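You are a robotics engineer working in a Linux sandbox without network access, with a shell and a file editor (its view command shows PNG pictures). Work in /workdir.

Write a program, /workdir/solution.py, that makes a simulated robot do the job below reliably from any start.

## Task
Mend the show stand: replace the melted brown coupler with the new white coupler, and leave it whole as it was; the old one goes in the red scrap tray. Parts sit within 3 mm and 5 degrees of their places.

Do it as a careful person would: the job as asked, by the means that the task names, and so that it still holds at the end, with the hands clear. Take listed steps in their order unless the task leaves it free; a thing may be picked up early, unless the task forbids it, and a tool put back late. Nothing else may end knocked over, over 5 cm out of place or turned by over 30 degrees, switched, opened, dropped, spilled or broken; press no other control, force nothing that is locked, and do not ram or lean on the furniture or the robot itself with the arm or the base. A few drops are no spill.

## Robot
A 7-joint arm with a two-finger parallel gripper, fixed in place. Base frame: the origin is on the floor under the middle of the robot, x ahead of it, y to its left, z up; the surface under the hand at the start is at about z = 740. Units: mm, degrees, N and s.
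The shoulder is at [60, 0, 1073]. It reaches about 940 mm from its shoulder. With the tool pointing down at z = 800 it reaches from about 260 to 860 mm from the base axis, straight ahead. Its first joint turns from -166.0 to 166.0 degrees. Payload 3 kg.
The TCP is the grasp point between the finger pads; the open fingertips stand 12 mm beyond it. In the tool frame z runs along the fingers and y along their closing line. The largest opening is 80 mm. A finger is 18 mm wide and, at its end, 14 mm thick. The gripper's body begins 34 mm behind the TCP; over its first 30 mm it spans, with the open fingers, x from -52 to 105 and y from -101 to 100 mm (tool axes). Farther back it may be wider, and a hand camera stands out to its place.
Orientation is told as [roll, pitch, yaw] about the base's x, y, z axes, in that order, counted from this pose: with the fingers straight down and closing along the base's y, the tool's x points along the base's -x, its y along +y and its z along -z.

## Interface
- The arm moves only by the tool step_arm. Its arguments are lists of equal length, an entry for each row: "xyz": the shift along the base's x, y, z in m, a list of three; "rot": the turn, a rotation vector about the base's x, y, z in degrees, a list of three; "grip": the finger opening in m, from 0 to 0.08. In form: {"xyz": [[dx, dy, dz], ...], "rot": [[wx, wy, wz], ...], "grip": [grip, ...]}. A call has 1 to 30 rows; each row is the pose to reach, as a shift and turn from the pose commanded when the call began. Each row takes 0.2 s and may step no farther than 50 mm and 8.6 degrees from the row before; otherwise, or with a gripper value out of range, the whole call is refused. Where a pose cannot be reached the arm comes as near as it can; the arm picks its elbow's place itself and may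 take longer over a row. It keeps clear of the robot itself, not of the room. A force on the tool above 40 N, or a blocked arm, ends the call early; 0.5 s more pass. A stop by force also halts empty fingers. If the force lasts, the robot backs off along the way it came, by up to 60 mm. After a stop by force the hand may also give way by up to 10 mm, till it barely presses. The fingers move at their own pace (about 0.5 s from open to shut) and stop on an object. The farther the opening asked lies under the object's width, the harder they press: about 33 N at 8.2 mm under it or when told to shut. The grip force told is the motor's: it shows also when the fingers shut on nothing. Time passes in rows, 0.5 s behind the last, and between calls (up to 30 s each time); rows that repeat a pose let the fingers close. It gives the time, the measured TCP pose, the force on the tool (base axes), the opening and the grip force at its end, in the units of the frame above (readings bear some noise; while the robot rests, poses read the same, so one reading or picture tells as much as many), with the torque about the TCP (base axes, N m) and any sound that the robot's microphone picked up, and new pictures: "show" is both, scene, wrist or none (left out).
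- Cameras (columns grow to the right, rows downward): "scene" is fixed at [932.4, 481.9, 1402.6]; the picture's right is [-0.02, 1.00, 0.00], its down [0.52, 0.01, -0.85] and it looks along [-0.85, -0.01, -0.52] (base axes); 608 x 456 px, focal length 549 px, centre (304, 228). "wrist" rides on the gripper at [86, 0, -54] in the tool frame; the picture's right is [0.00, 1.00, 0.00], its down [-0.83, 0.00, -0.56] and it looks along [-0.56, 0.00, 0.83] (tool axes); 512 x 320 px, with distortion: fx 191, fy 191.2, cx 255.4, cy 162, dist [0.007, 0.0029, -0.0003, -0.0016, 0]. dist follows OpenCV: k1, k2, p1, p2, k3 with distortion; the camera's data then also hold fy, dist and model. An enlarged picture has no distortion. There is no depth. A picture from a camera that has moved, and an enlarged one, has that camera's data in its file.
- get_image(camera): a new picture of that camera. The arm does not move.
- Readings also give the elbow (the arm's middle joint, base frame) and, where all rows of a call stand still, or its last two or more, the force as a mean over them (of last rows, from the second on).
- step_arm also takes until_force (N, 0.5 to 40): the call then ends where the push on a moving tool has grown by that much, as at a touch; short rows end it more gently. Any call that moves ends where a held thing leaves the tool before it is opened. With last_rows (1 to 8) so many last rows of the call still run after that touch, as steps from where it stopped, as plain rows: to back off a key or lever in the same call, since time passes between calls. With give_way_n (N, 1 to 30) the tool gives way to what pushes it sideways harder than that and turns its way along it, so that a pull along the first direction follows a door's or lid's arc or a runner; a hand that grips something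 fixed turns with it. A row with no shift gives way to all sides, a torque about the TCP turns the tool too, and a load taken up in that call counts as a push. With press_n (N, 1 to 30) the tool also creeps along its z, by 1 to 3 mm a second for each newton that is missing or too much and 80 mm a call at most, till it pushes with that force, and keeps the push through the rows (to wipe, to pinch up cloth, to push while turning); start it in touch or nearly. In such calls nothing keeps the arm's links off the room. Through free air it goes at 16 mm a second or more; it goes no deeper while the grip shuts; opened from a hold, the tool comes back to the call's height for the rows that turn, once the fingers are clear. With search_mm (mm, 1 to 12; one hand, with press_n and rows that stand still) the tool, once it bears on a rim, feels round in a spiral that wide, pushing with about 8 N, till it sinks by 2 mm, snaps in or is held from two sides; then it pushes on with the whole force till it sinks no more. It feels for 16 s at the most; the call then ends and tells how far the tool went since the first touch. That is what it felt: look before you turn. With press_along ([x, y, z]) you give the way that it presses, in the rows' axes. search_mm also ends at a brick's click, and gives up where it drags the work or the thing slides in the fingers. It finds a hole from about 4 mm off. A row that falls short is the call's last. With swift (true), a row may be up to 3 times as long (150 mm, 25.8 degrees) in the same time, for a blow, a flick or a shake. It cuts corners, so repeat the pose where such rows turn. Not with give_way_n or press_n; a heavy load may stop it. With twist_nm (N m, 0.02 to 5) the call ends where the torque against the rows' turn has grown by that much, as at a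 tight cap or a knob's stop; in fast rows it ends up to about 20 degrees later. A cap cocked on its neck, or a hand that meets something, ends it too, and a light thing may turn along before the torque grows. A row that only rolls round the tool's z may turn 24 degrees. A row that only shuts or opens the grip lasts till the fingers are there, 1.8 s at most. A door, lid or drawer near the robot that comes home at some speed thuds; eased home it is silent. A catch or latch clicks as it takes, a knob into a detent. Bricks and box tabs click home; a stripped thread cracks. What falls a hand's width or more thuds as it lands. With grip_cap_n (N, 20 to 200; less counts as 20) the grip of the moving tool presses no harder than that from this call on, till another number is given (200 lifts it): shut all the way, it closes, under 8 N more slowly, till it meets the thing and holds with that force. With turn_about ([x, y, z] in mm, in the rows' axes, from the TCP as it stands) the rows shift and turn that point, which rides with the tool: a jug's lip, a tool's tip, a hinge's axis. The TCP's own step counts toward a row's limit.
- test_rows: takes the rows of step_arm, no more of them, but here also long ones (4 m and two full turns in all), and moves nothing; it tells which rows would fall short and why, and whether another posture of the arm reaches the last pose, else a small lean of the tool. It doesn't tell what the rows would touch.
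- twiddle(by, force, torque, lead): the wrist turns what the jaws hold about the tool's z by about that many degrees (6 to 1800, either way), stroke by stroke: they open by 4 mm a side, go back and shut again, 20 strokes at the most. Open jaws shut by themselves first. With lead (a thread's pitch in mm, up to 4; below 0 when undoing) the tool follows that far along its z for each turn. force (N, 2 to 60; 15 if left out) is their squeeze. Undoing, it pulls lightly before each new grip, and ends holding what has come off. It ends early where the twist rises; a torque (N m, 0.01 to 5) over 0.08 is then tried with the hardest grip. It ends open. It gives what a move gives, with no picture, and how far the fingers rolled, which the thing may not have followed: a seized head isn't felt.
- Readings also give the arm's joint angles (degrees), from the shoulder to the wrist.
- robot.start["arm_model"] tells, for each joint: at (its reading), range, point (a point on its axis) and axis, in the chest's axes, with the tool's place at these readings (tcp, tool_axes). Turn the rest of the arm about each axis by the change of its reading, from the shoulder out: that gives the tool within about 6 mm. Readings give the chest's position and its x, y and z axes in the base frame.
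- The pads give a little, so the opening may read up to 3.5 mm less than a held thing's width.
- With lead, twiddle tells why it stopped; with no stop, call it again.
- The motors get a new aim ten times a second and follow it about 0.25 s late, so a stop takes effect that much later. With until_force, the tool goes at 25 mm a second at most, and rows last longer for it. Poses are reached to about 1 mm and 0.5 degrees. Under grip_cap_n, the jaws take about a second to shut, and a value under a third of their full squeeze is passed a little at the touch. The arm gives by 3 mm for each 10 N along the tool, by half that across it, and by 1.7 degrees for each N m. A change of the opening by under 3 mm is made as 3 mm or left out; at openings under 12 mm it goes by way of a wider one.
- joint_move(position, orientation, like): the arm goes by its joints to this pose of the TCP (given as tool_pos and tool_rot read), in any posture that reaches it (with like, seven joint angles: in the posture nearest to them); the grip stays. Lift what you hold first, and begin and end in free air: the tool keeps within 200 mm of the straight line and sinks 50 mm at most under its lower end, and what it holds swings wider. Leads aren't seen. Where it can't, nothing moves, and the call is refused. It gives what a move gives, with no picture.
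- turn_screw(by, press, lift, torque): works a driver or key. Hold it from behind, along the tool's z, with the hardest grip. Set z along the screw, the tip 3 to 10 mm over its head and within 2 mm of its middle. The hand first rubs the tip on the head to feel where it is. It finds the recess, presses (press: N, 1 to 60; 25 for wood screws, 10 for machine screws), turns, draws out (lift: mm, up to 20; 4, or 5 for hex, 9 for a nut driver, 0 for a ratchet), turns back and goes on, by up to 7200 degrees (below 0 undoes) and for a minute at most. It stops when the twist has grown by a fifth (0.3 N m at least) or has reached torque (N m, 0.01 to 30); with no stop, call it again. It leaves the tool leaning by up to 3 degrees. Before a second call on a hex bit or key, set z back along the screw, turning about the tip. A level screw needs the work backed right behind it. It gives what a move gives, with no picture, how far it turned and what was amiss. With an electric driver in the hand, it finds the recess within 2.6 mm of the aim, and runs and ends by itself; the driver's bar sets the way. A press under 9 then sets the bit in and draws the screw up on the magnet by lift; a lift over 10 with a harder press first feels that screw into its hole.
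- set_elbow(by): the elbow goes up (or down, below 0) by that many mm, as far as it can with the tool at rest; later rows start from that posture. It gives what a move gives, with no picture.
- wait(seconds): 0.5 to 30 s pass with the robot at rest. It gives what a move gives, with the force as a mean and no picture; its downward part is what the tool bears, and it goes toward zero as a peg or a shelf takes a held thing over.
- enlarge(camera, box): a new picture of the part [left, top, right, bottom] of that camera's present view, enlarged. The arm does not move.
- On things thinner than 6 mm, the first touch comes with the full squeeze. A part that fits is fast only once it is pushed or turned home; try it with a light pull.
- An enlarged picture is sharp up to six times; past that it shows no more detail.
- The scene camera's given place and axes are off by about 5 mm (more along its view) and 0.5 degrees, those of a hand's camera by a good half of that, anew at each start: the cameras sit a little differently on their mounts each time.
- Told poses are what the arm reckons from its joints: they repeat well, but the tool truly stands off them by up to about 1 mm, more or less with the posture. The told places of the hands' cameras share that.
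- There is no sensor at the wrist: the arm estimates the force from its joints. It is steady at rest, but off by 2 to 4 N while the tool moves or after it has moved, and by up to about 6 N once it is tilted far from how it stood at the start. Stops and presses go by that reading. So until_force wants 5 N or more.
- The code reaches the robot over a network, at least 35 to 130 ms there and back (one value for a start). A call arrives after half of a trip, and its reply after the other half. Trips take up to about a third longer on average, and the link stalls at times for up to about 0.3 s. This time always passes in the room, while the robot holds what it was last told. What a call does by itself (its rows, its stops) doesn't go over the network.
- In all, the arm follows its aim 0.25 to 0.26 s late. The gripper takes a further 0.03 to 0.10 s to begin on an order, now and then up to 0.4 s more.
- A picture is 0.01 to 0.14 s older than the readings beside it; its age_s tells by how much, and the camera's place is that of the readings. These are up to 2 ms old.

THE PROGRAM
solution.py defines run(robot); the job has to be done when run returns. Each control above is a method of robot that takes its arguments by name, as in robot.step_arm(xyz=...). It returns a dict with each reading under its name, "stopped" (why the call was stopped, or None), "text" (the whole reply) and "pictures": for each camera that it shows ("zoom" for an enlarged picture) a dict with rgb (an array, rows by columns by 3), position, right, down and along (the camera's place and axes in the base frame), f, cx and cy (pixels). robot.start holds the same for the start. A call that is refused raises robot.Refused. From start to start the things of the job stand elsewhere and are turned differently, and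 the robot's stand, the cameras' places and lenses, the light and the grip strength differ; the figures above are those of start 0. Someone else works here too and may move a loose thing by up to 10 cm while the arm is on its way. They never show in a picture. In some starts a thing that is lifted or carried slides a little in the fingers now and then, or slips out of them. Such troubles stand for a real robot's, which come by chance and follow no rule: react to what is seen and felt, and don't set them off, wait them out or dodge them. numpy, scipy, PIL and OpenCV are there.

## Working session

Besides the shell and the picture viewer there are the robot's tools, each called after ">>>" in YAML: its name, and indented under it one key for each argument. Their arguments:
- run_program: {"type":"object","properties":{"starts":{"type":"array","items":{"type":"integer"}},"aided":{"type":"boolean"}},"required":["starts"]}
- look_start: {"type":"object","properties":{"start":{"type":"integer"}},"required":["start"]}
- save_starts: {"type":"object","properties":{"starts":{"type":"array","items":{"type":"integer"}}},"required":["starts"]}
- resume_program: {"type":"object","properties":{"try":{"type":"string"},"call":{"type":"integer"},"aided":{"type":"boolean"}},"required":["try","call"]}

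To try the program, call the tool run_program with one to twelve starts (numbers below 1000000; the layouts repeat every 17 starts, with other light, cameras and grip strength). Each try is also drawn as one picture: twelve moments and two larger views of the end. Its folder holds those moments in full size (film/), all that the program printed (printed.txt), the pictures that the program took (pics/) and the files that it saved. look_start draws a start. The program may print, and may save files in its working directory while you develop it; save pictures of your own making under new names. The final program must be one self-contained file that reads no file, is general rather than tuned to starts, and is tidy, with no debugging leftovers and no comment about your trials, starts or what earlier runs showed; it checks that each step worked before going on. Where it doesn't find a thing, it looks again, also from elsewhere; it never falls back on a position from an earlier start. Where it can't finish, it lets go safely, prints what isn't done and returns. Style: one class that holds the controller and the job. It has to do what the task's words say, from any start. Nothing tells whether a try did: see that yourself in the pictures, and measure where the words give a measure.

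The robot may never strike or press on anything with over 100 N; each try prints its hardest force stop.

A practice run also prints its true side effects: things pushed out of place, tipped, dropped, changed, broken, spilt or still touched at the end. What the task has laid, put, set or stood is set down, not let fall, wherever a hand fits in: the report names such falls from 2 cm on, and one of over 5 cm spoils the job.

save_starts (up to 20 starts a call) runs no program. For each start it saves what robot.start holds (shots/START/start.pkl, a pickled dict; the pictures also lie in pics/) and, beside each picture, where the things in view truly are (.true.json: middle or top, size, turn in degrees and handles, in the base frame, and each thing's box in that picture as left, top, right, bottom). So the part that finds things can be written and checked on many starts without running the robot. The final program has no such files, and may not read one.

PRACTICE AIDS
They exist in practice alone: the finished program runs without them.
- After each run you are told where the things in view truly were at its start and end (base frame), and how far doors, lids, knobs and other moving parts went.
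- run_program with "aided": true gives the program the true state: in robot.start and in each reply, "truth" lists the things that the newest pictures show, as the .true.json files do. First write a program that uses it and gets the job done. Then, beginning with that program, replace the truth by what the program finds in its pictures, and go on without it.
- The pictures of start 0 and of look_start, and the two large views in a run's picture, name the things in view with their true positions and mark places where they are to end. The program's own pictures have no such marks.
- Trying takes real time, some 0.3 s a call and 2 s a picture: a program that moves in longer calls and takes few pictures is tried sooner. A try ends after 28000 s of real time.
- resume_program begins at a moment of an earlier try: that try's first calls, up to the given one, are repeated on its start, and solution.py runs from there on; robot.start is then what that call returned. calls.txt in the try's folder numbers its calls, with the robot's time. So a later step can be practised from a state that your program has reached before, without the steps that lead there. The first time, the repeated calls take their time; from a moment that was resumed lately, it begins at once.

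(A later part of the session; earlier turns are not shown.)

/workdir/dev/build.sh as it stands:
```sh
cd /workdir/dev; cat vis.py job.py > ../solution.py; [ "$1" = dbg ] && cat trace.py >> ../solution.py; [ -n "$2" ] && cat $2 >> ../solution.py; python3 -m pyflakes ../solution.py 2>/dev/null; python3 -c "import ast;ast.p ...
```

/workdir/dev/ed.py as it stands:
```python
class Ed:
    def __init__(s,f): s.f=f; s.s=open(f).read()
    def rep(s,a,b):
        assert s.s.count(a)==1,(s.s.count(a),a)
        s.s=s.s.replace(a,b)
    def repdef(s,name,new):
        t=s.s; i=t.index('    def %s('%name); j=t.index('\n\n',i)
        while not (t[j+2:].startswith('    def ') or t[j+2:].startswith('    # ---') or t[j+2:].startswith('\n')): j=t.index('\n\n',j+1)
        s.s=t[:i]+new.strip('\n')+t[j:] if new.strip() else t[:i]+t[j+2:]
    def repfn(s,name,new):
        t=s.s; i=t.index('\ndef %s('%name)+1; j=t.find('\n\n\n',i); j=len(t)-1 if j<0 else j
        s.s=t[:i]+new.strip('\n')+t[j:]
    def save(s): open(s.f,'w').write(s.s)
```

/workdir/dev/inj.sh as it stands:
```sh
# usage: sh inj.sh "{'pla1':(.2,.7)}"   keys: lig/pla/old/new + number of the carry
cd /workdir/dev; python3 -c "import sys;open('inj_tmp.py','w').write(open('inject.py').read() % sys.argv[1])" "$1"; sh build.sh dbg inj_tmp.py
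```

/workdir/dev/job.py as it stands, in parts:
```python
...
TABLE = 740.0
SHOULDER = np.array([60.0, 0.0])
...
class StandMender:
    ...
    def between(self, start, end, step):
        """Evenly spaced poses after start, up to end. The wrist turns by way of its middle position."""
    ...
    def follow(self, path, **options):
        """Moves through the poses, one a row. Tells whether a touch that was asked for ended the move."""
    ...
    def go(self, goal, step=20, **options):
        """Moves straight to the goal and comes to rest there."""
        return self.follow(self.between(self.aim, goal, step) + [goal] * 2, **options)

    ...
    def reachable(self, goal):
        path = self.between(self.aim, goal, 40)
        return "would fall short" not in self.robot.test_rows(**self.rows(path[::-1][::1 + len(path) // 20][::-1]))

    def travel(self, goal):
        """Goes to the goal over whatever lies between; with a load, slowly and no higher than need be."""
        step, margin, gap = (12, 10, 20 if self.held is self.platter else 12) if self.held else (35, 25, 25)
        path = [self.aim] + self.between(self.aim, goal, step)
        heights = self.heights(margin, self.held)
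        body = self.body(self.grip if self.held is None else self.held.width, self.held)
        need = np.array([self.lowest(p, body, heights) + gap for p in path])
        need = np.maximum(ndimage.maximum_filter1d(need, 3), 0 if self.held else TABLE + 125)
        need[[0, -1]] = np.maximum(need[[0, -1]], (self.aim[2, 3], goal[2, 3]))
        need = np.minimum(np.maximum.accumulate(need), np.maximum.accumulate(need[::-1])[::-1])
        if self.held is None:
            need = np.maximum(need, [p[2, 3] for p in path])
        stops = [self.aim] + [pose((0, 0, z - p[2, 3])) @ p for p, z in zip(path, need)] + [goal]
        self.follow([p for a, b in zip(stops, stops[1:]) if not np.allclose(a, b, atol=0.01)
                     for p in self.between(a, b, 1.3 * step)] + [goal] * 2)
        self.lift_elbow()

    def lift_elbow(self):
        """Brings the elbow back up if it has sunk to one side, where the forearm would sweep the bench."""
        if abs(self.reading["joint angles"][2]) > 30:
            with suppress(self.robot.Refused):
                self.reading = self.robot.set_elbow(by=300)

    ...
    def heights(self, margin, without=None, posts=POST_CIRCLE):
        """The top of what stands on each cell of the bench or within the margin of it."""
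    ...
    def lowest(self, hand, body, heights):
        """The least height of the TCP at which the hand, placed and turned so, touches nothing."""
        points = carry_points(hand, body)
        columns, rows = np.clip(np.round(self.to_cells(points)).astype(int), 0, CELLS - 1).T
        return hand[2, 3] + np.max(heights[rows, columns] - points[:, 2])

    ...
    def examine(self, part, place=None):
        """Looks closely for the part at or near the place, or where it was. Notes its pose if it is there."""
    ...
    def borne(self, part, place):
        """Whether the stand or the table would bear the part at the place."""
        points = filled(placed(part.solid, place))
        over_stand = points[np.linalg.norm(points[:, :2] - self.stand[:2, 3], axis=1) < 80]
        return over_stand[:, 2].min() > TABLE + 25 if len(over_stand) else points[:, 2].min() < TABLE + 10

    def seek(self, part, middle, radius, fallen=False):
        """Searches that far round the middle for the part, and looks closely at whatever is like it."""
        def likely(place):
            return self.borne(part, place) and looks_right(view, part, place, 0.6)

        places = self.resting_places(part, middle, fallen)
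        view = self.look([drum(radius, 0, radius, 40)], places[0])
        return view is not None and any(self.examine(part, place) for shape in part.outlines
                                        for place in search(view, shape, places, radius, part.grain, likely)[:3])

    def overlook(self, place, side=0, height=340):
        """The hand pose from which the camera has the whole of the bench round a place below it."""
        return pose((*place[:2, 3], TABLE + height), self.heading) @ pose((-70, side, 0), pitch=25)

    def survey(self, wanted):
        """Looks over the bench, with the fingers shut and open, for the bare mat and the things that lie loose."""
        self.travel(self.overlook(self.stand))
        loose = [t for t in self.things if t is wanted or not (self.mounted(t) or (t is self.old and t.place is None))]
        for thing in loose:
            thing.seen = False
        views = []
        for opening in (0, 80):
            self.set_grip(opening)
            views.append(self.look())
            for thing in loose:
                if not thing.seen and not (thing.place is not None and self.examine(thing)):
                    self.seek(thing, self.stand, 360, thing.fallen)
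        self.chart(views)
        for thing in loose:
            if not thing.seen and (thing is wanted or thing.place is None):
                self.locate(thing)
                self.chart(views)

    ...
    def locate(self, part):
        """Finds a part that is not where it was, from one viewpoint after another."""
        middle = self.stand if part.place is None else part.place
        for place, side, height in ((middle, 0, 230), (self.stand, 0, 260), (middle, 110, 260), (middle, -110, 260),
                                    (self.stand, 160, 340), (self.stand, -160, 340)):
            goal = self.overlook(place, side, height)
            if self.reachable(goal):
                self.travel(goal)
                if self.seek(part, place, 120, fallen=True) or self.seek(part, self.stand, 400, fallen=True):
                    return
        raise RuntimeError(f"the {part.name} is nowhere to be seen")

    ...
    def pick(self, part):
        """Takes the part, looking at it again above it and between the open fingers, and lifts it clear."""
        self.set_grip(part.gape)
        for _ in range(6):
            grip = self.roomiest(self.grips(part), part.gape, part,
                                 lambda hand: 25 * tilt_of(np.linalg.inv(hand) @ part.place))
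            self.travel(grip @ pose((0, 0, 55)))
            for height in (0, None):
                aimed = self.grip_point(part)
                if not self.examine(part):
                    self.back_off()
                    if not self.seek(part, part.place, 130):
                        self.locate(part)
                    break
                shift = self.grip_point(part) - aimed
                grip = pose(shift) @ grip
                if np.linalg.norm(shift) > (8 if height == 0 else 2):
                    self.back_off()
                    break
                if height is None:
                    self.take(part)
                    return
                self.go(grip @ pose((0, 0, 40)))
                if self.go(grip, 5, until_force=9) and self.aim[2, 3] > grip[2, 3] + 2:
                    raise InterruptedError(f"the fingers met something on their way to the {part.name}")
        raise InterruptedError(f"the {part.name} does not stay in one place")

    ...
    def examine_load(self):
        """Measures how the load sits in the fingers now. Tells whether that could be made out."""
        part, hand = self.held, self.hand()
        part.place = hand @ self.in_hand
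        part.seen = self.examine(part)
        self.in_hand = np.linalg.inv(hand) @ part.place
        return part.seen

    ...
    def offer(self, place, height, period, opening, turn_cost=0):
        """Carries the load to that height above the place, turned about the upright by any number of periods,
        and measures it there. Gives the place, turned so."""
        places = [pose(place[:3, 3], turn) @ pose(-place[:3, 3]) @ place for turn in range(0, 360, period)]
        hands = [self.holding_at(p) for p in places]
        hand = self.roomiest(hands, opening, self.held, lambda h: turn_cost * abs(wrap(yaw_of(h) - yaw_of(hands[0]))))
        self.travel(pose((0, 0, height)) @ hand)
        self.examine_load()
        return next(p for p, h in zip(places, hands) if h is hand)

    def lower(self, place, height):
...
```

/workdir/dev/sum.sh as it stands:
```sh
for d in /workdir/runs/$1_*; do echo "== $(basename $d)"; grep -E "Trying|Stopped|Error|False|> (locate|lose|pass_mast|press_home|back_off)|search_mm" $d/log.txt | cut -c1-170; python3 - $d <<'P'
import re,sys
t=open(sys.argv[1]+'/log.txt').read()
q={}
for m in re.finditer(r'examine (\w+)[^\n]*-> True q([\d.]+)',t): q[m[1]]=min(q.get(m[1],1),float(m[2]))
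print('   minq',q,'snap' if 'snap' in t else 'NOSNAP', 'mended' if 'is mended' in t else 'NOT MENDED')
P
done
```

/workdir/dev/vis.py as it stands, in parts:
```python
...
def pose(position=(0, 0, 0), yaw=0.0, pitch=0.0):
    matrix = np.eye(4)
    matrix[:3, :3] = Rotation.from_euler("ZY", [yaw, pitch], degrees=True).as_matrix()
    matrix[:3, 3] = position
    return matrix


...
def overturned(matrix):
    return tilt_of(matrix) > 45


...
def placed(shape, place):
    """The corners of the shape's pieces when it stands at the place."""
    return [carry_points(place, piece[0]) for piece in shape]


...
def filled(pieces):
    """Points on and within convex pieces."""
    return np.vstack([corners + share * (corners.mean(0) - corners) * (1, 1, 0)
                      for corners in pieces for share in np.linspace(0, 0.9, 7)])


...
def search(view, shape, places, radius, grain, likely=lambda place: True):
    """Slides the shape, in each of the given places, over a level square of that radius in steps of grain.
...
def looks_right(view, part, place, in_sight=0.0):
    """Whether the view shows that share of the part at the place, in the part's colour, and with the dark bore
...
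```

View /workdir/runs/039_start236/film.png

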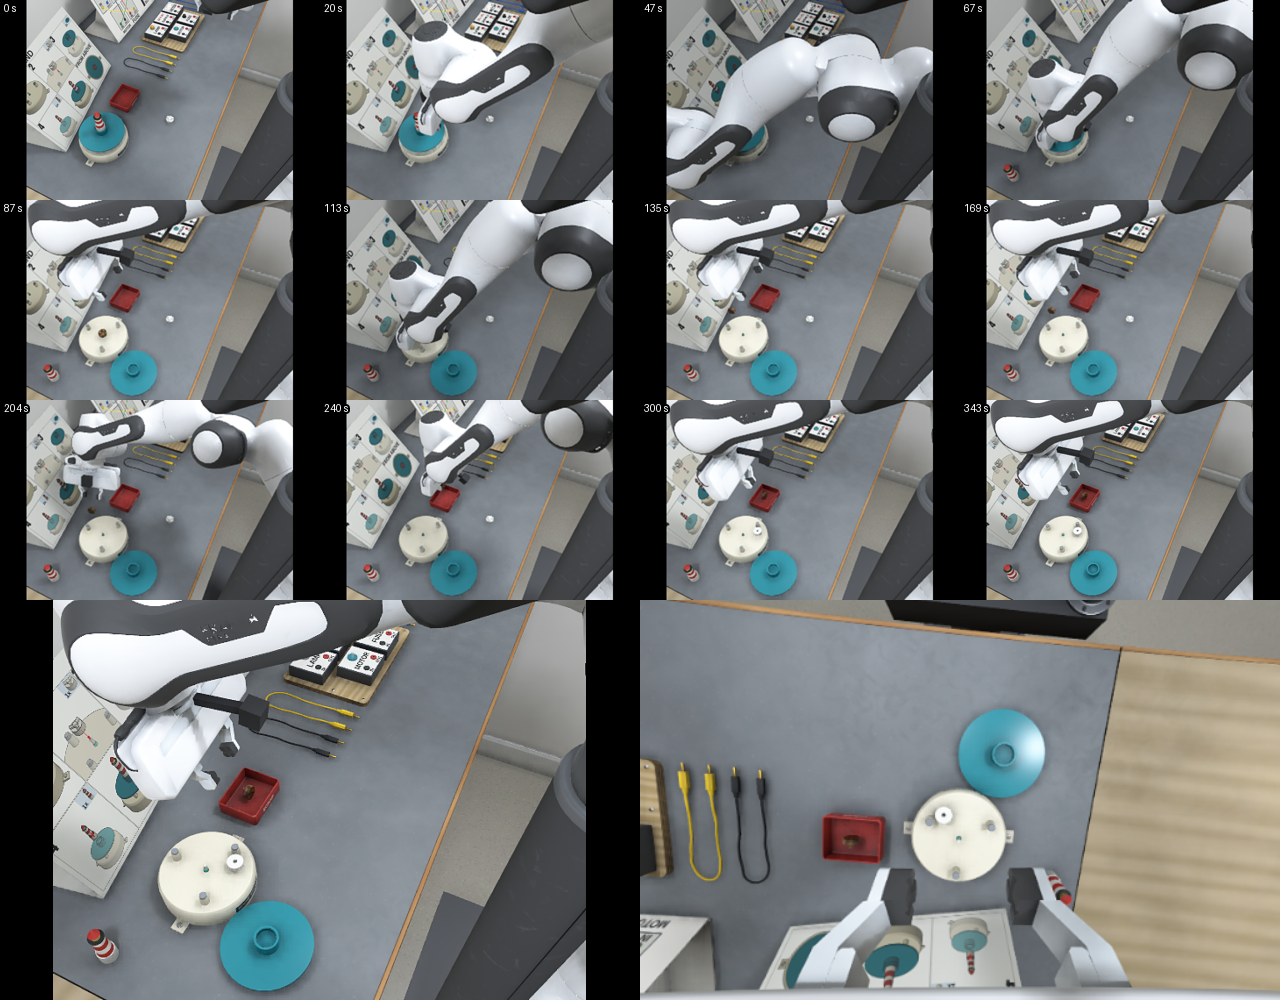

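```bash
cd /workdir/runs; sed -n '/INJECTED drop of new/,/> bring platter/p' 039_start231/log.txt | grep -vE "examine (light|platter|scrap|old)|> (survey|chart)|joints" | cut -c1-190 | head -100; cd ../dev; sh sum.sh 039 | grep -E "==|minq"
```

```text
INJECTED drop of new coupler [160.4, 589.6, 823.6]
219 > lose 
Trying again: the new coupler slipped out of the fingers
221 > back_off 
     #72 examine new coupler -> False q0.23 [173.6 589.1 791.1 y-165 t90.0]
226 > seek new coupler [160.9 589.5 740.0 y90 t0.0]
     #73 examine new coupler [28.9 853.5 740.0 y119 t0.0] -> False q0.46 [27.1 851.5 752.2 y-165 t90.0]
     #74 examine new coupler [367.9 766.5 740.0 y119 t0.0] -> False q0.28 [384.0 758.9 752.9 y165 t90.0]
     #75 examine new coupler [235.9 847.5 740.0 y119 t0.0] -> False q0.20 [233.4 838.5 755.9 y165 t90.0]
     #76 examine new coupler [148.9 235.5 740.0 y119 t0.0] -> False q0.46 [151.7 235.7 750.2 y6 t90.1]
     #77 examine new coupler [511.9 538.5 740.0 y119 t0.0] -> False q0.26 [513.9 534.4 753.4 y-180 t90.0]
     #78 examine new coupler [-19.1 235.5 740.0 y119 t0.0] -> False q0.33 [-20.1 238.2 753.6 y-180 t90.0]
     #80 examine new coupler -> False q0.28 [174.1 590.2 794.4 y-135 t90.0]
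235 > seek new coupler [160.9 589.5 740.0 y90 t0.0]
     #81 examine new coupler [277.9 763.5 740.0 y119 t0.0] -> False q0.26 [283.9 760.9 740.0 y109 t0.0]
     #82 examine new coupler [340.9 766.5 740.0 y119 t0.0] -> False q0.21 [328.7 753.2 754.5 y60 t90.0]
     #83 examine new coupler [115.9 763.5 740.0 y119 t0.0] -> False q0.24 [112.4 762.2 754.6 y-79 t91.7]
     #84 examine new coupler [148.9 235.5 740.0 y119 t0.0] -> False q0.50 [151.6 237.0 752.3 y6 t90.1]
     #85 examine new coupler [511.9 538.5 740.0 y119 t0.0] -> False q0.22 [513.9 534.4 753.9 y-180 t90.0]
     #86 examine new coupler [124.9 802.5 740.0 y119 t0.0] -> False q0.37 [122.7 803.3 752.8 y-178 t89.5]
235 > locate new coupler
245 > seek new coupler [160.1 589.4 810.2 y119 t0.6]
     #87 examine new coupler [205.1 535.4 779.0 y119 t0.0] -> False q0.24 [206.9 535.5 798.4 y-44 t88.1]
     #88 examine new coupler [205.1 535.4 786.0 y119 t0.0] -> False q0.25 [204.8 534.0 797.9 y-45 t90.0]
     #89 examine new coupler [232.1 574.4 779.0 y119 t0.0] -> False q0.19 [228.1 564.8 793.5 y0 t90.0]
     #90 examine new coupler [163.1 652.4 779.0 y119 t0.0] -> False q0.18 [154.4 638.4 793.3 y90 t90.0]
     #91 examine new coupler [169.1 589.4 779.0 y119 t0.0] -> True q0.53 [167.2 582.2 799.9 y-4 t89.6]
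245 > pick new coupler
     roomiest [176.7 581.6 807.1 y176 t32.0]
     #92 examine new coupler -> True q0.60 [178.5 583.3 794.0 y-150 t87.2]
     follow {'until_force': 9} [178.2 583.7 801.2 y176 t32.0] F[0.4, -0.6, -0.7] op42.0  
     #93 examine new coupler -> True q0.57 [178.1 583.4 794.2 y-63 t87.0]
260 > take new coupler
     #94 examine new coupler -> True q0.50 [178.0 583.8 816.2 y-49 t87.0] hue -0.33 -0.31 -0.23 inhand [-3.6 -0.2 -5.9 y-96 t119.0] op26.7
     free_spot [340.9 664.5 740.0 y-0 t0.0]
     free_spot [340.9 664.5 740.0 y-0 t0.0]
264 > offer [341.0 664.2 753.9 y133 t87.0] 
     roomiest [340.9 664.0 760.8 y120 t32.0]
     #95 examine new coupler -> True q0.61 [340.6 663.7 774.2 y-35 t96.2] hue -0.24 -0.23 -0.17 inhand [-3.7 -0.0 -5.4 y-110 t128.3] op26.7
270 > lower [341.0 664.2 753.9 y-107 t87.0] 
     follow {'until_force': 6} [340.1 663.5 766.2 y121 t41.7] F[0.8, -1.4, -0.5] op26.7 stopped in row 5: the force on the tool changed by as much a 
274 > release 
     #96 examine new coupler -> True q0.68 [340.0 667.4 753.5 y138 t87.0]
     #100 examine new coupler -> True q0.77 [334.3 674.8 756.8 y-57 t87.4]
286 > pick new coupler
     roomiest [339.3 666.7 764.2 y122 t32.0]
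     #102 examine new coupler -> True q0.66 [334.8 675.4 754.4 y-58 t91.8]
     follow {'until_force': 9} [339.6 667.3 761.1 y122 t32.6] F[0.7, -1.4, 2.3] op42.0  
     #103 examine new coupler -> True q0.70 [334.3 675.6 754.3 y8 t90.4]
296 > take new coupler
     #104 examine new coupler -> True q0.75 [334.1 675.1 776.3 y24 t90.4] hue -0.24 -0.23 -0.18 inhand [4.5 0.7 -11.1 y90 t57.9] op27.0
     free_spot [350.9 634.5 740.0 y-0 t0.0]
     free_spot [350.9 634.5 740.0 y-0 t0.0]
300 > offer [348.1 635.1 748.8 y90 t22.1] 
     roomiest [350.9 634.5 760.4 y-0 t36.0]
     #105 examine new coupler -> True q0.65 [348.1 634.8 768.9 y90 t22.5] hue -0.19 -0.18 -0.15 inhand [4.5 0.3 -11.3 y90 t57.9] op27.0
308 > lower [348.1 635.1 748.8 y90 t22.1] 
     follow {'until_force': 6} [351.4 635.2 757.0 y0 t35.6] F[0.0, -1.0, -0.5] op27.0 stopped in row 10: the force on the tool changed by as much  
313 > release 
     #106 examine new coupler -> True q0.60 [347.8 633.9 741.1 y88 t1.7]
     #110 examine new coupler -> True q0.71 [347.5 634.0 741.1 y87 t1.7]
324 > pick new coupler
     roomiest [347.2 633.8 754.8 y80 t0.0]
     #112 examine new coupler -> True q0.73 [347.3 634.3 740.0 y78 t0.0]
     follow {'until_force': 9} [347.2 634.5 754.1 y80 t0.3] F[0.1, 1.6, 1.8] op42.0  
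     #113 examine new coupler -> True q0.75 [347.5 634.0 740.8 y79 t0.3]
333 > take new coupler
     #114 examine new coupler -> True q0.75 [346.7 633.9 754.1 y79 t0.4] hue -0.24 -0.21 -0.17 inhand [-0.0 0.2 -13.4 y-1 t0.6] op27.0
337 > push_on new coupler
337 > offer [160.9 589.5 786.0 y-1 t0.0] 
     roomiest [161.1 589.6 799.4 y121 t0.0]
339 > lose 
Trying again: the new coupler slipped out of the fingers
341 > back_off 
     #118 examine new coupler -> False q0.38 [294.7 613.1 784.9 y87 t0.8]
347 > seek new coupler [160.9 589.5 740.0 y90 t0.0]
     #119 examine new coupler [316.9 631.5 740.0 y90 t0.0] -> True q0.69 [315.2 629.1 740.0 y72 t0.0]
351 > pick new coupler
     roomiest [315.2 629.1 753.7 y80 t0.0]
     #121 examine new coupler -> True q0.70 [314.7 628.6 740.8 y77 t0.7]
     follow {'until_force': 9} [314.3 628.6 754.5 y80 t0.1] F[0.6, -0.4, 0.8] op42.0  
     #122 examine new coupler -> True q0.74 [314.4 628.8 740.8 y77 t0.7]
360 > take new coupler
     #123 examine new coupler -> True q0.78 [314.5 629.0 754.4 y77 t0.7] hue -0.24 -0.21 -0.17 inhand [0.4 0.0 -13.9 y-3 t0.6] op27.0
364 > push_on new coupler
364 > offer [160.9 589.5 786.0 y-1 t0.0] 
     roomiest [161.2 589.1 799.9 y122 t0.0]
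366 > lose 
Trying again: the new coupler slipped out of the fingers
368 > back_off 
     #127 examine new coupler -> False q0.32 [265.6 605.8 755.2 y135 t90.0]
374 > seek new coupler [160.9 589.5 740.0 y90 t0.0]
     #128 examine new coupler [277.9 613.5 740.0 y92 t0.0] -> True q0.66 [276.6 612.4 740.0 y88 t0.0]
378 > pick new coupler
     roomiest [276.6 612.4 753.7 y-175 t0.0]
     #130 examine new coupler -> True q0.70 [275.9 612.2 740.0 y76 t0.0]
     follow {'until_force': 9} [275.9 612.0 753.6 y-175 t0.2] F[1.2, 0.4, 1.4] op42.0  
     #131 examine new coupler -> True q0.77 [276.3 612.1 740.4 y77 t0.5]
388 > take new coupler
     #132 examine new coupler -> True q0.76 [276.1 612.4 754.5 y77 t0.4] hue -0.26 -0.25 -0.19 inhand [-0.0 -0.1 -13.8 y-108 t0.4] op26.4
== 039_start231
   minq {'lighthouse': 0.62, 'new': 0.5, 'scrap': 0.67, 'platter': 0.69, 'old': 0.52} snap mended
== 039_start232
   minq {'lighthouse': 0.66, 'new': 0.59, 'scrap': 0.72, 'platter': 0.78, 'old': 0.6} NOSNAP NOT MENDED
== 039_start233
   minq {'lighthouse': 0.69, 'new': 0.57, 'scrap': 0.71, 'platter': 0.74, 'old': 0.67} snap mended
== 039_start234
   minq {'lighthouse': 0.67, 'new': 0.57, 'scrap': 0.77, 'platter': 0.71, 'old': 0.72} snap mended
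== 039_start235
   minq {'lighthouse': 0.69, 'new': 0.52, 'scrap': 0.72, 'platter': 0.64, 'old': 0.59} snap mended
== 039_start236
   minq {'lighthouse': 0.67, 'new': 0.53, 'scrap': 0.55, 'platter': 0.78, 'old': 0.61} NOSNAP NOT MENDED
== 039_start237
   minq {'lighthouse': 0.71, 'new': 0.68, 'scrap': 0.71, 'platter': 0.7, 'old': 0.68} snap mended
== 039_start238
   minq {'lighthouse': 0.65, 'new': 0.58, 'scrap': 0.73, 'platter': 0.79, 'old': 0.62} snap mended
== 039_start239
   minq {'lighthouse': 0.73, 'new': 0.52, 'scrap': 0.64, 'platter': 0.78, 'old': 0.67} snap mended
== 039_start240
   minq {'lighthouse': 0.7, 'new': 0.63, 'scrap': 0.56, 'platter': 0.7, 'old': 0.65} snap mended
```

View /workdir/runs/039_start231/film.png

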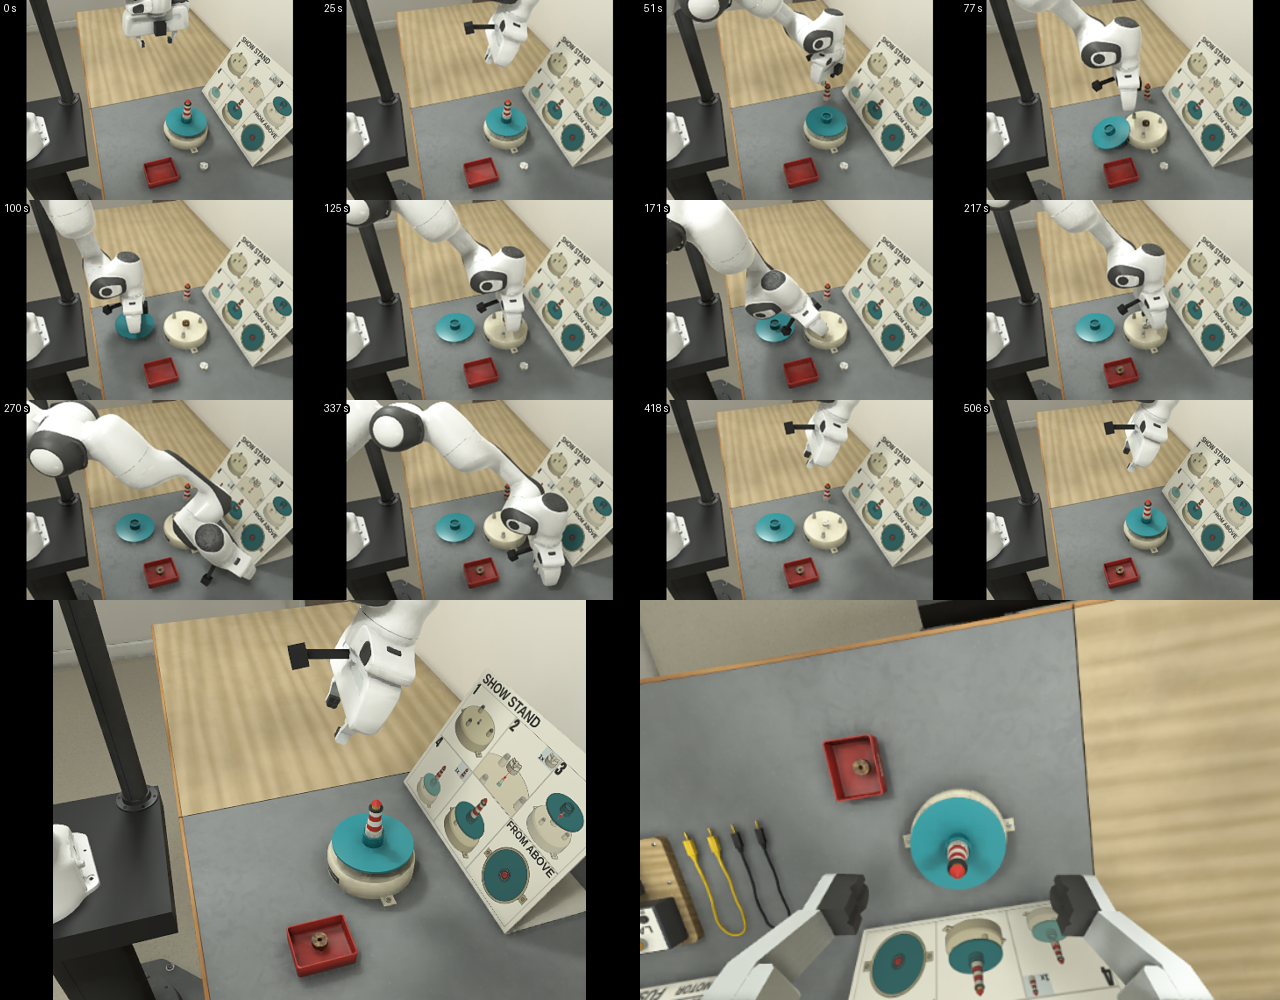

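```bash
cd /workdir/dev; python3 - <<'E'
from ed import Ed
j=Ed('job.py')
j.rep('''        """Goes to the goal over whatever lies between; with a load, slowly and no higher than need be."""
''','''        """Goes to the goal over whatever lies between; with a load, slowly and no higher than need be.
        Into a tight spot it feels its way down."""
''')
j.rep('''        stops = [self.aim] + [pose((0, 0, z - p[2, 3])) @ p for p, z in zip(path, need)] + [goal]
        self.follow([p for a, b in zip(stops, stops[1:]) if not np.allclose(a, b, atol=0.01)
                     for p in self.between(a, b, 1.3 * step)] + [goal] * 2)
        self.lift_elbow()
''','''        tight = self.lowest(goal, body, self.heights(10, self.held)) > goal[2, 3]
        stops = [self.aim] + [pose((0, 0, z - p[2, 3])) @ p for p, z in zip(path, need)] + ([] if tight else [goal])
        self.follow([p for a, b in zip(stops, stops[1:]) if not np.allclose(a, b, atol=0.01)
                     for p in self.between(a, b, 1.3 * step)] + stops[-1:] * 2)
        self.lift_elbow()
        if tight and self.go(goal, 5, until_force=9):
            raise InterruptedError("the hand met something on its way down")
''')
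j.rep('''                self.go(grip @ pose((0, 0, 40)))
''','')
j.rep('''        self.travel(pose((0, 0, height)) @ hand)
        self.examine_load()
''','''        self.travel(pose((0, 0, height)) @ hand)
        if not overturned(self.in_hand):
            self.examine_load()
''')
j.rep('''        """Whether the stand or the table would bear the part at the place."""
        points = filled(placed(part.solid, place))
        over_stand = points[np.linalg.norm(points[:, :2] - self.stand[:2, 3], axis=1) < 80]
        return over_stand[:, 2].min() > TABLE + 25 if len(over_stand) else points[:, 2].min() < TABLE + 10
''','''        """Whether the stand, or the table within the arm's reach, would bear the part at the place."""
        points = filled(placed(part.solid, place))
        over_stand = points[np.linalg.norm(points[:, :2] - self.stand[:2, 3], axis=1) < 80]
        if len(over_stand):
            return over_stand[:, 2].min() > TABLE + 25
        return points[:, 2].min() < TABLE + 10 and 290 < np.linalg.norm(place[:2, 3] - SHOULDER) < 860
''')
j.rep('''            return self.borne(part, place) and looks_right(view, part, place, 0.6)
''','''            on_bench = not fallen or self.lowest(pose(place[:3, 3]), np.zeros((1, 3)), self.ground) < TABLE + 60
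            return on_bench and self.borne(part, place) and looks_right(view, part, place, 0.6)
''')
j.rep('''        return view is not None and any(self.examine(part, place) for shape in part.outlines
                                        for place in search(view, shape, places, radius, part.grain, likely)[:3])
''','''        return view is not None and any(self.examine(part, place) for shape in part.outlines
                                        for place in search(view, shape, places, radius, part.grain, likely))
''')
j.rep('''                if not thing.seen and not (thing.place is not None and self.examine(thing)):
                    self.seek(thing, self.stand, 360, thing.fallen)
''','''                if not (thing.seen or (thing.place is not None and self.examine(thing)) or thing.fallen):
                    self.seek(thing, self.stand, 360)
''')
j.rep('''        for place, side, height in ((middle, 0, 230), (self.stand, 0, 260), (middle, 110, 260), (middle, -110, 260),
                                    (self.stand, 160, 340), (self.stand, -160, 340)):
            goal = self.overlook(place, side, height)
            if self.reachable(goal):
                self.travel(goal)
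                if self.seek(part, place, 120, fallen=True) or self.seek(part, self.stand, 400, fallen=True):
                    return
''','''        for place, side, height, radius in ((middle, 0, 200, 90), (self.stand, 0, 300, 240), (middle, 90, 200, 120),
                                            (middle, -90, 200, 120), (self.stand, 160, 340, 400),
                                            (self.stand, -160, 340, 400), (self.stand, 0, 260, 400)):
            goal = self.overlook(place, side, height)
            if self.reachable(goal):
                self.travel(goal)
                if self.seek(part, place, radius, fallen=True):
                    return
''')
j.save()
E
sh inj.sh "{'old1':(.05,.9),'new1':(.2,1),'pla1':(.05,.9),'pla3':(.3,1)}"
```

```text
1191 ../solution.py
```

>>> run_program:
  starts: [232,236,241,242,243,244,245,246]

```text
start 232: the program ran to its end; ended at 362 s after 320 calls; force stops 0; side effects: none; picture: runs/040_start232/film.png
truly, at the start (base frame, mm): new white coupler middle [311.0, 438.0, 747.0], turned -75.0 degrees; teal platter middle [160.0, 640.0, 814.0], turned 0.0 degrees; model lighthouse middle [160.0, 640.0, 866.0], turned 0.0 degrees; scrap tray top [372.0, 648.0, 744.0], turned -82.0 degrees
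truly, at the end (base frame, mm): teal platter middle [161.0, 640.0, 814.0], turned -1.0 degrees; model lighthouse middle [161.0, 640.0, 866.0], turned 0.0 degrees; melted brown coupler middle [372.0, 648.0, 751.0], turned -139.0 degrees; scrap tray top [372.0, 648.0, 744.0], turned -82.0 degrees; red scrap tray middle [372.0, 648.0, 755.0], turned -82.0 degrees; show stand leaflet middle [194.0, 919.0, 873.0], turned -11.0 degrees
INJECTED drop of platter [143.4, 600.4, 848.5]
Trying again: the platter slipped out of the fingers
INJECTED drop of old coupler [207.8, 642.3, 827.2]
Trying again: the old coupler slipped out of the fingers
INJECTED drop of new coupler [167.3, 630.7, 828.9]
Trying again: the new coupler slipped out of the fingers
INJECTED drop of platter [127.0, 560.5, 849.2]
Trying again: the platter slipped out of the fingers
Trying again: the fingers met something on their way to the platter
The stand is mended.

start 236: the program ran to its end; ended at 354 s after 311 calls; force stops 0; side effects: none; picture: runs/040_start236/film.png
truly, at the start (base frame, mm): new white coupler middle [183.0, 419.0, 747.0], turned -50.0 degrees; teal platter middle [10.0, 590.0, 814.0], turned 0.0 degrees; model lighthouse middle [10.0, 590.0, 866.0], turned 0.0 degrees; scrap tray top [195.0, 612.0, 744.0], turned 0.0 degrees; black plug middle [364.0, 533.0, 746.0], turned 0.0 degrees; black plug middle [406.0, 533.0, 746.0], turned 0.0 degrees; yellow plug middle [449.0, 533.0, 746.0], turned 0.0 degrees; yellow plug middle [491.0, 533.0, 746.0], turned 0.0 degrees; black lead middle [385.0, 645.0, 743.0]
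truly, at the end (base frame, mm): teal platter middle [10.0, 591.0, 814.0], turned -2.0 degrees; model lighthouse middle [10.0, 591.0, 866.0], turned 0.0 degrees; melted brown coupler middle [196.0, 612.0, 751.0], turned -35.0 degrees; scrap tray top [195.0, 613.0, 744.0], turned 0.0 degrees; red scrap tray middle [195.0, 613.0, 755.0], turned 0.0 degrees; show stand leaflet middle [106.0, 822.0, 873.0], turned 9.0 degrees
INJECTED drop of platter [-56.6, 432.1, 815.2]
Trying again: the platter slipped out of the fingers
INJECTED drop of old coupler [160.2, 609.9, 826.0]
Trying again: the old coupler slipped out of the fingers
Trying again: the new coupler slipped out of the fingers
INJECTED drop of platter [-32.5, 491.0, 850.2]
Trying again: the platter slipped out of the fingers
The stand is mended.

start 241: the program ran to its end; ended at 348 s after 331 calls; force stops 0; side effects: none; picture: runs/040_start241/film.png
truly, at the start (base frame, mm): new white coupler middle [303.0, 678.0, 747.0], turned -82.0 degrees; teal platter middle [110.0, 640.0, 814.0], turned 0.0 degrees; model lighthouse middle [110.0, 640.0, 866.0], turned 0.0 degrees; scrap tray top [272.0, 477.0, 744.0], turned 157.0 degrees; red scrap tray middle [272.0, 477.0, 755.0], turned 157.0 degrees
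truly, at the end (base frame, mm): teal platter middle [110.0, 639.0, 814.0], turned 0.0 degrees; model lighthouse middle [110.0, 639.0, 866.0], turned 0.0 degrees; melted brown coupler middle [267.0, 471.0, 751.0], turned 16.0 degrees; scrap tray top [272.0, 477.0, 744.0], turned 157.0 degrees; red scrap tray middle [272.0, 477.0, 755.0], turned 157.0 degrees; show stand leaflet middle [162.0, 895.0, 873.0], turned 16.0 degrees
INJECTED drop of platter [36.4, 463.7, 795.8]
Trying again: the platter slipped out of the fingers
INJECTED drop of old coupler [142.1, 607.3, 826.9]
Trying again: the old coupler slipped out of the fingers
INJECTED drop of new coupler [110.6, 639.3, 823.4]
Trying again: the new coupler slipped out of the fingers
The stand is mended.

start 242: the program ran to its end; ended at 596 s after 538 calls; force stops 2, the hardest at 49 N; side effects: none; picture: runs/040_start242/film.png
truly, at the start (base frame, mm): new white coupler middle [138.0, 487.0, 747.0], turned -90.0 degrees; teal platter middle [160.0, 590.0, 814.0], turned 0.0 degrees; model lighthouse middle [160.0, 590.0, 866.0], turned 0.0 degrees; scrap tray top [410.0, 547.0, 744.0], turned 70.0 degrees
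truly, at the end (base frame, mm): 
INJECTED drop of platter [277.8, 448.7, 815.7]
Trying again: the platter slipped out of the fingers
INJECTED drop of old coupler [251.5, 575.1, 827.3]
Trying again: the old coupler slipped out of the fingers
INJECTED drop of new coupler [160.7, 590.3, 824.3]
Trying again: the new coupler slipped out of the fingers
Trying again: stopped in row 1: the force on the tool passed its limit at 40 N (the readings are from after the stop); the commanded pose is now the measured one
Trying again: the platter does not go down into its seat
INJECTED drop of platter [278.8, 447.5, 786.1]
Trying again: the platter slipped out of the fingers
Trying again: the platter does not go down into its seat
Trying again: the platter slipped out of the fingers
Trying again: the platter does not go down into its seat
Trying again: the platter does not go down into its seat
Trying again: the platter slipped out of the fingers
Stopped: the platter could not be brought to its place. Not done: put the platter back, put the lighthouse back, check the tray.

start 243: the program ran to its end; ended at 361 s after 309 calls; force stops 0; side effects: none; picture: runs/040_start243/film.png
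truly, at the start (base frame, mm): new white coupler middle [155.0, 561.0, 747.0], turned -128.0 degrees; teal platter middle [10.0, 690.0, 814.0], turned 0.0 degrees; model lighthouse middle [10.0, 690.0, 866.0], turned 0.0 degrees; scrap tray top [230.0, 667.0, 744.0], turned 151.0 degrees
truly, at the end (base frame, mm): new white coupler middle [18.0, 595.0, 754.0], turned 94.0 degrees; teal platter middle [-65.0, 510.0, 757.0], turned -3.0 degrees; model lighthouse middle [-180.0, 645.0, 784.0], turned 44.0 degrees; melted brown coupler middle [230.0, 668.0, 751.0], turned -170.0 degrees; scrap tray top [231.0, 667.0, 744.0], turned 151.0 degrees; red scrap tray middle [231.0, 667.0, 755.0], turned 151.0 degrees; show stand leaflet middle [97.0, 948.0, 873.0], turned 2.0 degrees; black plug middle [364.0, 633.0, 746.0], turned 0.0 degrees
INJECTED drop of platter [-25.3, 605.2, 849.9]
Trying again: the platter slipped out of the fingers
INJECTED drop of old coupler [125.8, 677.8, 827.2]
Trying again: the old coupler slipped out of the fingers
INJECTED drop of new coupler [18.4, 681.6, 828.6]
Trying again: the new coupler slipped out of the fingers
Trying again: the fingers met something on their way to the new coupler
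Trying again: the fingers met something on their way to the new coupler
Trying again: the fingers met something on their way to the new coupler
Trying again: the fingers met something on their way to the new coupler
Trying again: the fingers met something on their way to the new coupler
Trying again: the fingers met something on their way to the new coupler
Trying again: the fingers met something on their way to the new coupler
Stopped: the new coupler could not be brought to its place. Not done: push the new coupler on, put the platter back, put the lighthouse back, check the tray.

start 244: the program ran to its end; ended at 359 s after 340 calls; force stops 0; side effects: none; picture: runs/040_start244/film.png
truly, at the start (base frame, mm): new white coupler middle [731.0, 358.0, 747.0], turned 142.0 degrees; teal platter middle [601.0, 445.0, 814.0], turned -45.0 degrees; model lighthouse middle [601.0, 445.0, 866.0], turned -45.0 degrees; scrap tray top [709.0, 197.0, 744.0], turned 72.0 degrees
truly, at the end (base frame, mm): teal platter middle [602.0, 445.0, 814.0], turned -47.0 degrees; model lighthouse middle [602.0, 446.0, 866.0], turned -45.0 degrees; melted brown coupler middle [708.0, 195.0, 751.0], turned 92.0 degrees; scrap tray top [709.0, 197.0, 744.0], turned 72.0 degrees; red scrap tray middle [709.0, 197.0, 755.0], turned 72.0 degrees; show stand leaflet middle [818.0, 645.0, 873.0], turned -44.0 degrees
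INJECTED drop of platter [464.1, 445.5, 839.4]
Trying again: the platter slipped out of the fingers
INJECTED drop of old coupler [687.9, 248.3, 826.1]
Trying again: the old coupler slipped out of the fingers
INJECTED drop of new coupler [625.1, 445.2, 834.0]
Trying again: the new coupler slipped out of the fingers
INJECTED drop of platter [485.5, 417.6, 840.0]
Trying again: the platter slipped out of the fingers
The stand is mended.

start 245: the program ran to its end; ended at 394 s after 410 calls; force stops 0; side effects: none; picture: runs/040_start245/film.png
truly, at the start (base frame, mm): new white coupler middle [320.0, 605.0, 747.0], turned 180.0 degrees; teal platter middle [60.0, 690.0, 814.0], turned 0.0 degrees; model lighthouse middle [60.0, 690.0, 866.0], turned 0.0 degrees; scrap tray top [245.0, 712.0, 744.0], turned 0.0 degrees
truly, at the end (base frame, mm): 
INJECTED drop of platter [-12.1, 513.5, 795.2]
Trying again: the platter slipped out of the fingers
INJECTED drop of old coupler [119.2, 697.1, 826.9]
Trying again: the old coupler slipped out of the fingers
INJECTED drop of new coupler [234.6, 633.0, 780.9]
Trying again: the new coupler slipped out of the fingers
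Stopped: the old coupler is nowhere to be seen. Not done: check the tray.

start 246: the program ran to its end; ended at 843 s after 761 calls; force stops 0; side effects: none; picture: runs/040_start246/film.png
truly, at the start (base frame, mm): new white coupler middle [329.0, 507.0, 747.0], turned 124.0 degrees; teal platter middle [210.0, 590.0, 814.0], turned 0.0 degrees; model lighthouse middle [210.0, 590.0, 866.0], turned 0.0 degrees; scrap tray top [451.0, 507.0, 744.0], turned -94.0 degrees; red scrap tray middle [451.0, 507.0, 755.0], turned -94.0 degrees
truly, at the end (base frame, mm): teal platter middle [211.0, 589.0, 814.0], turned -1.0 degrees; model lighthouse middle [31.0, 664.0, 784.0], turned -46.0 degrees; melted brown coupler middle [466.0, 505.0, 751.0], turned -133.0 degrees; scrap tray top [452.0, 507.0, 744.0], turned -94.0 degrees; show stand leaflet middle [273.0, 863.0, 873.0], turned 6.0 degrees
INJECTED drop of platter [143.5, 427.8, 806.6]
Trying again: the platter slipped out of the fingers
INJECTED drop of old coupler [319.7, 551.4, 827.1]
Trying again: the old coupler slipped out of the fingers
INJECTED drop of new coupler [210.5, 589.0, 823.7]
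Trying again: the new coupler slipped out of the fingers
INJECTED drop of platter [210.8, 589.4, 845.9]
Trying again: the lighthouse does not go down into its seat
Trying again: the lighthouse does not go down into its seat
Trying again: the lighthouse does not go down into its seat
Trying again: the lighthouse does not go down into its seat
Stopped: the lighthouse could not be brought to its place. Not done: put the lighthouse back, check the tray.
```

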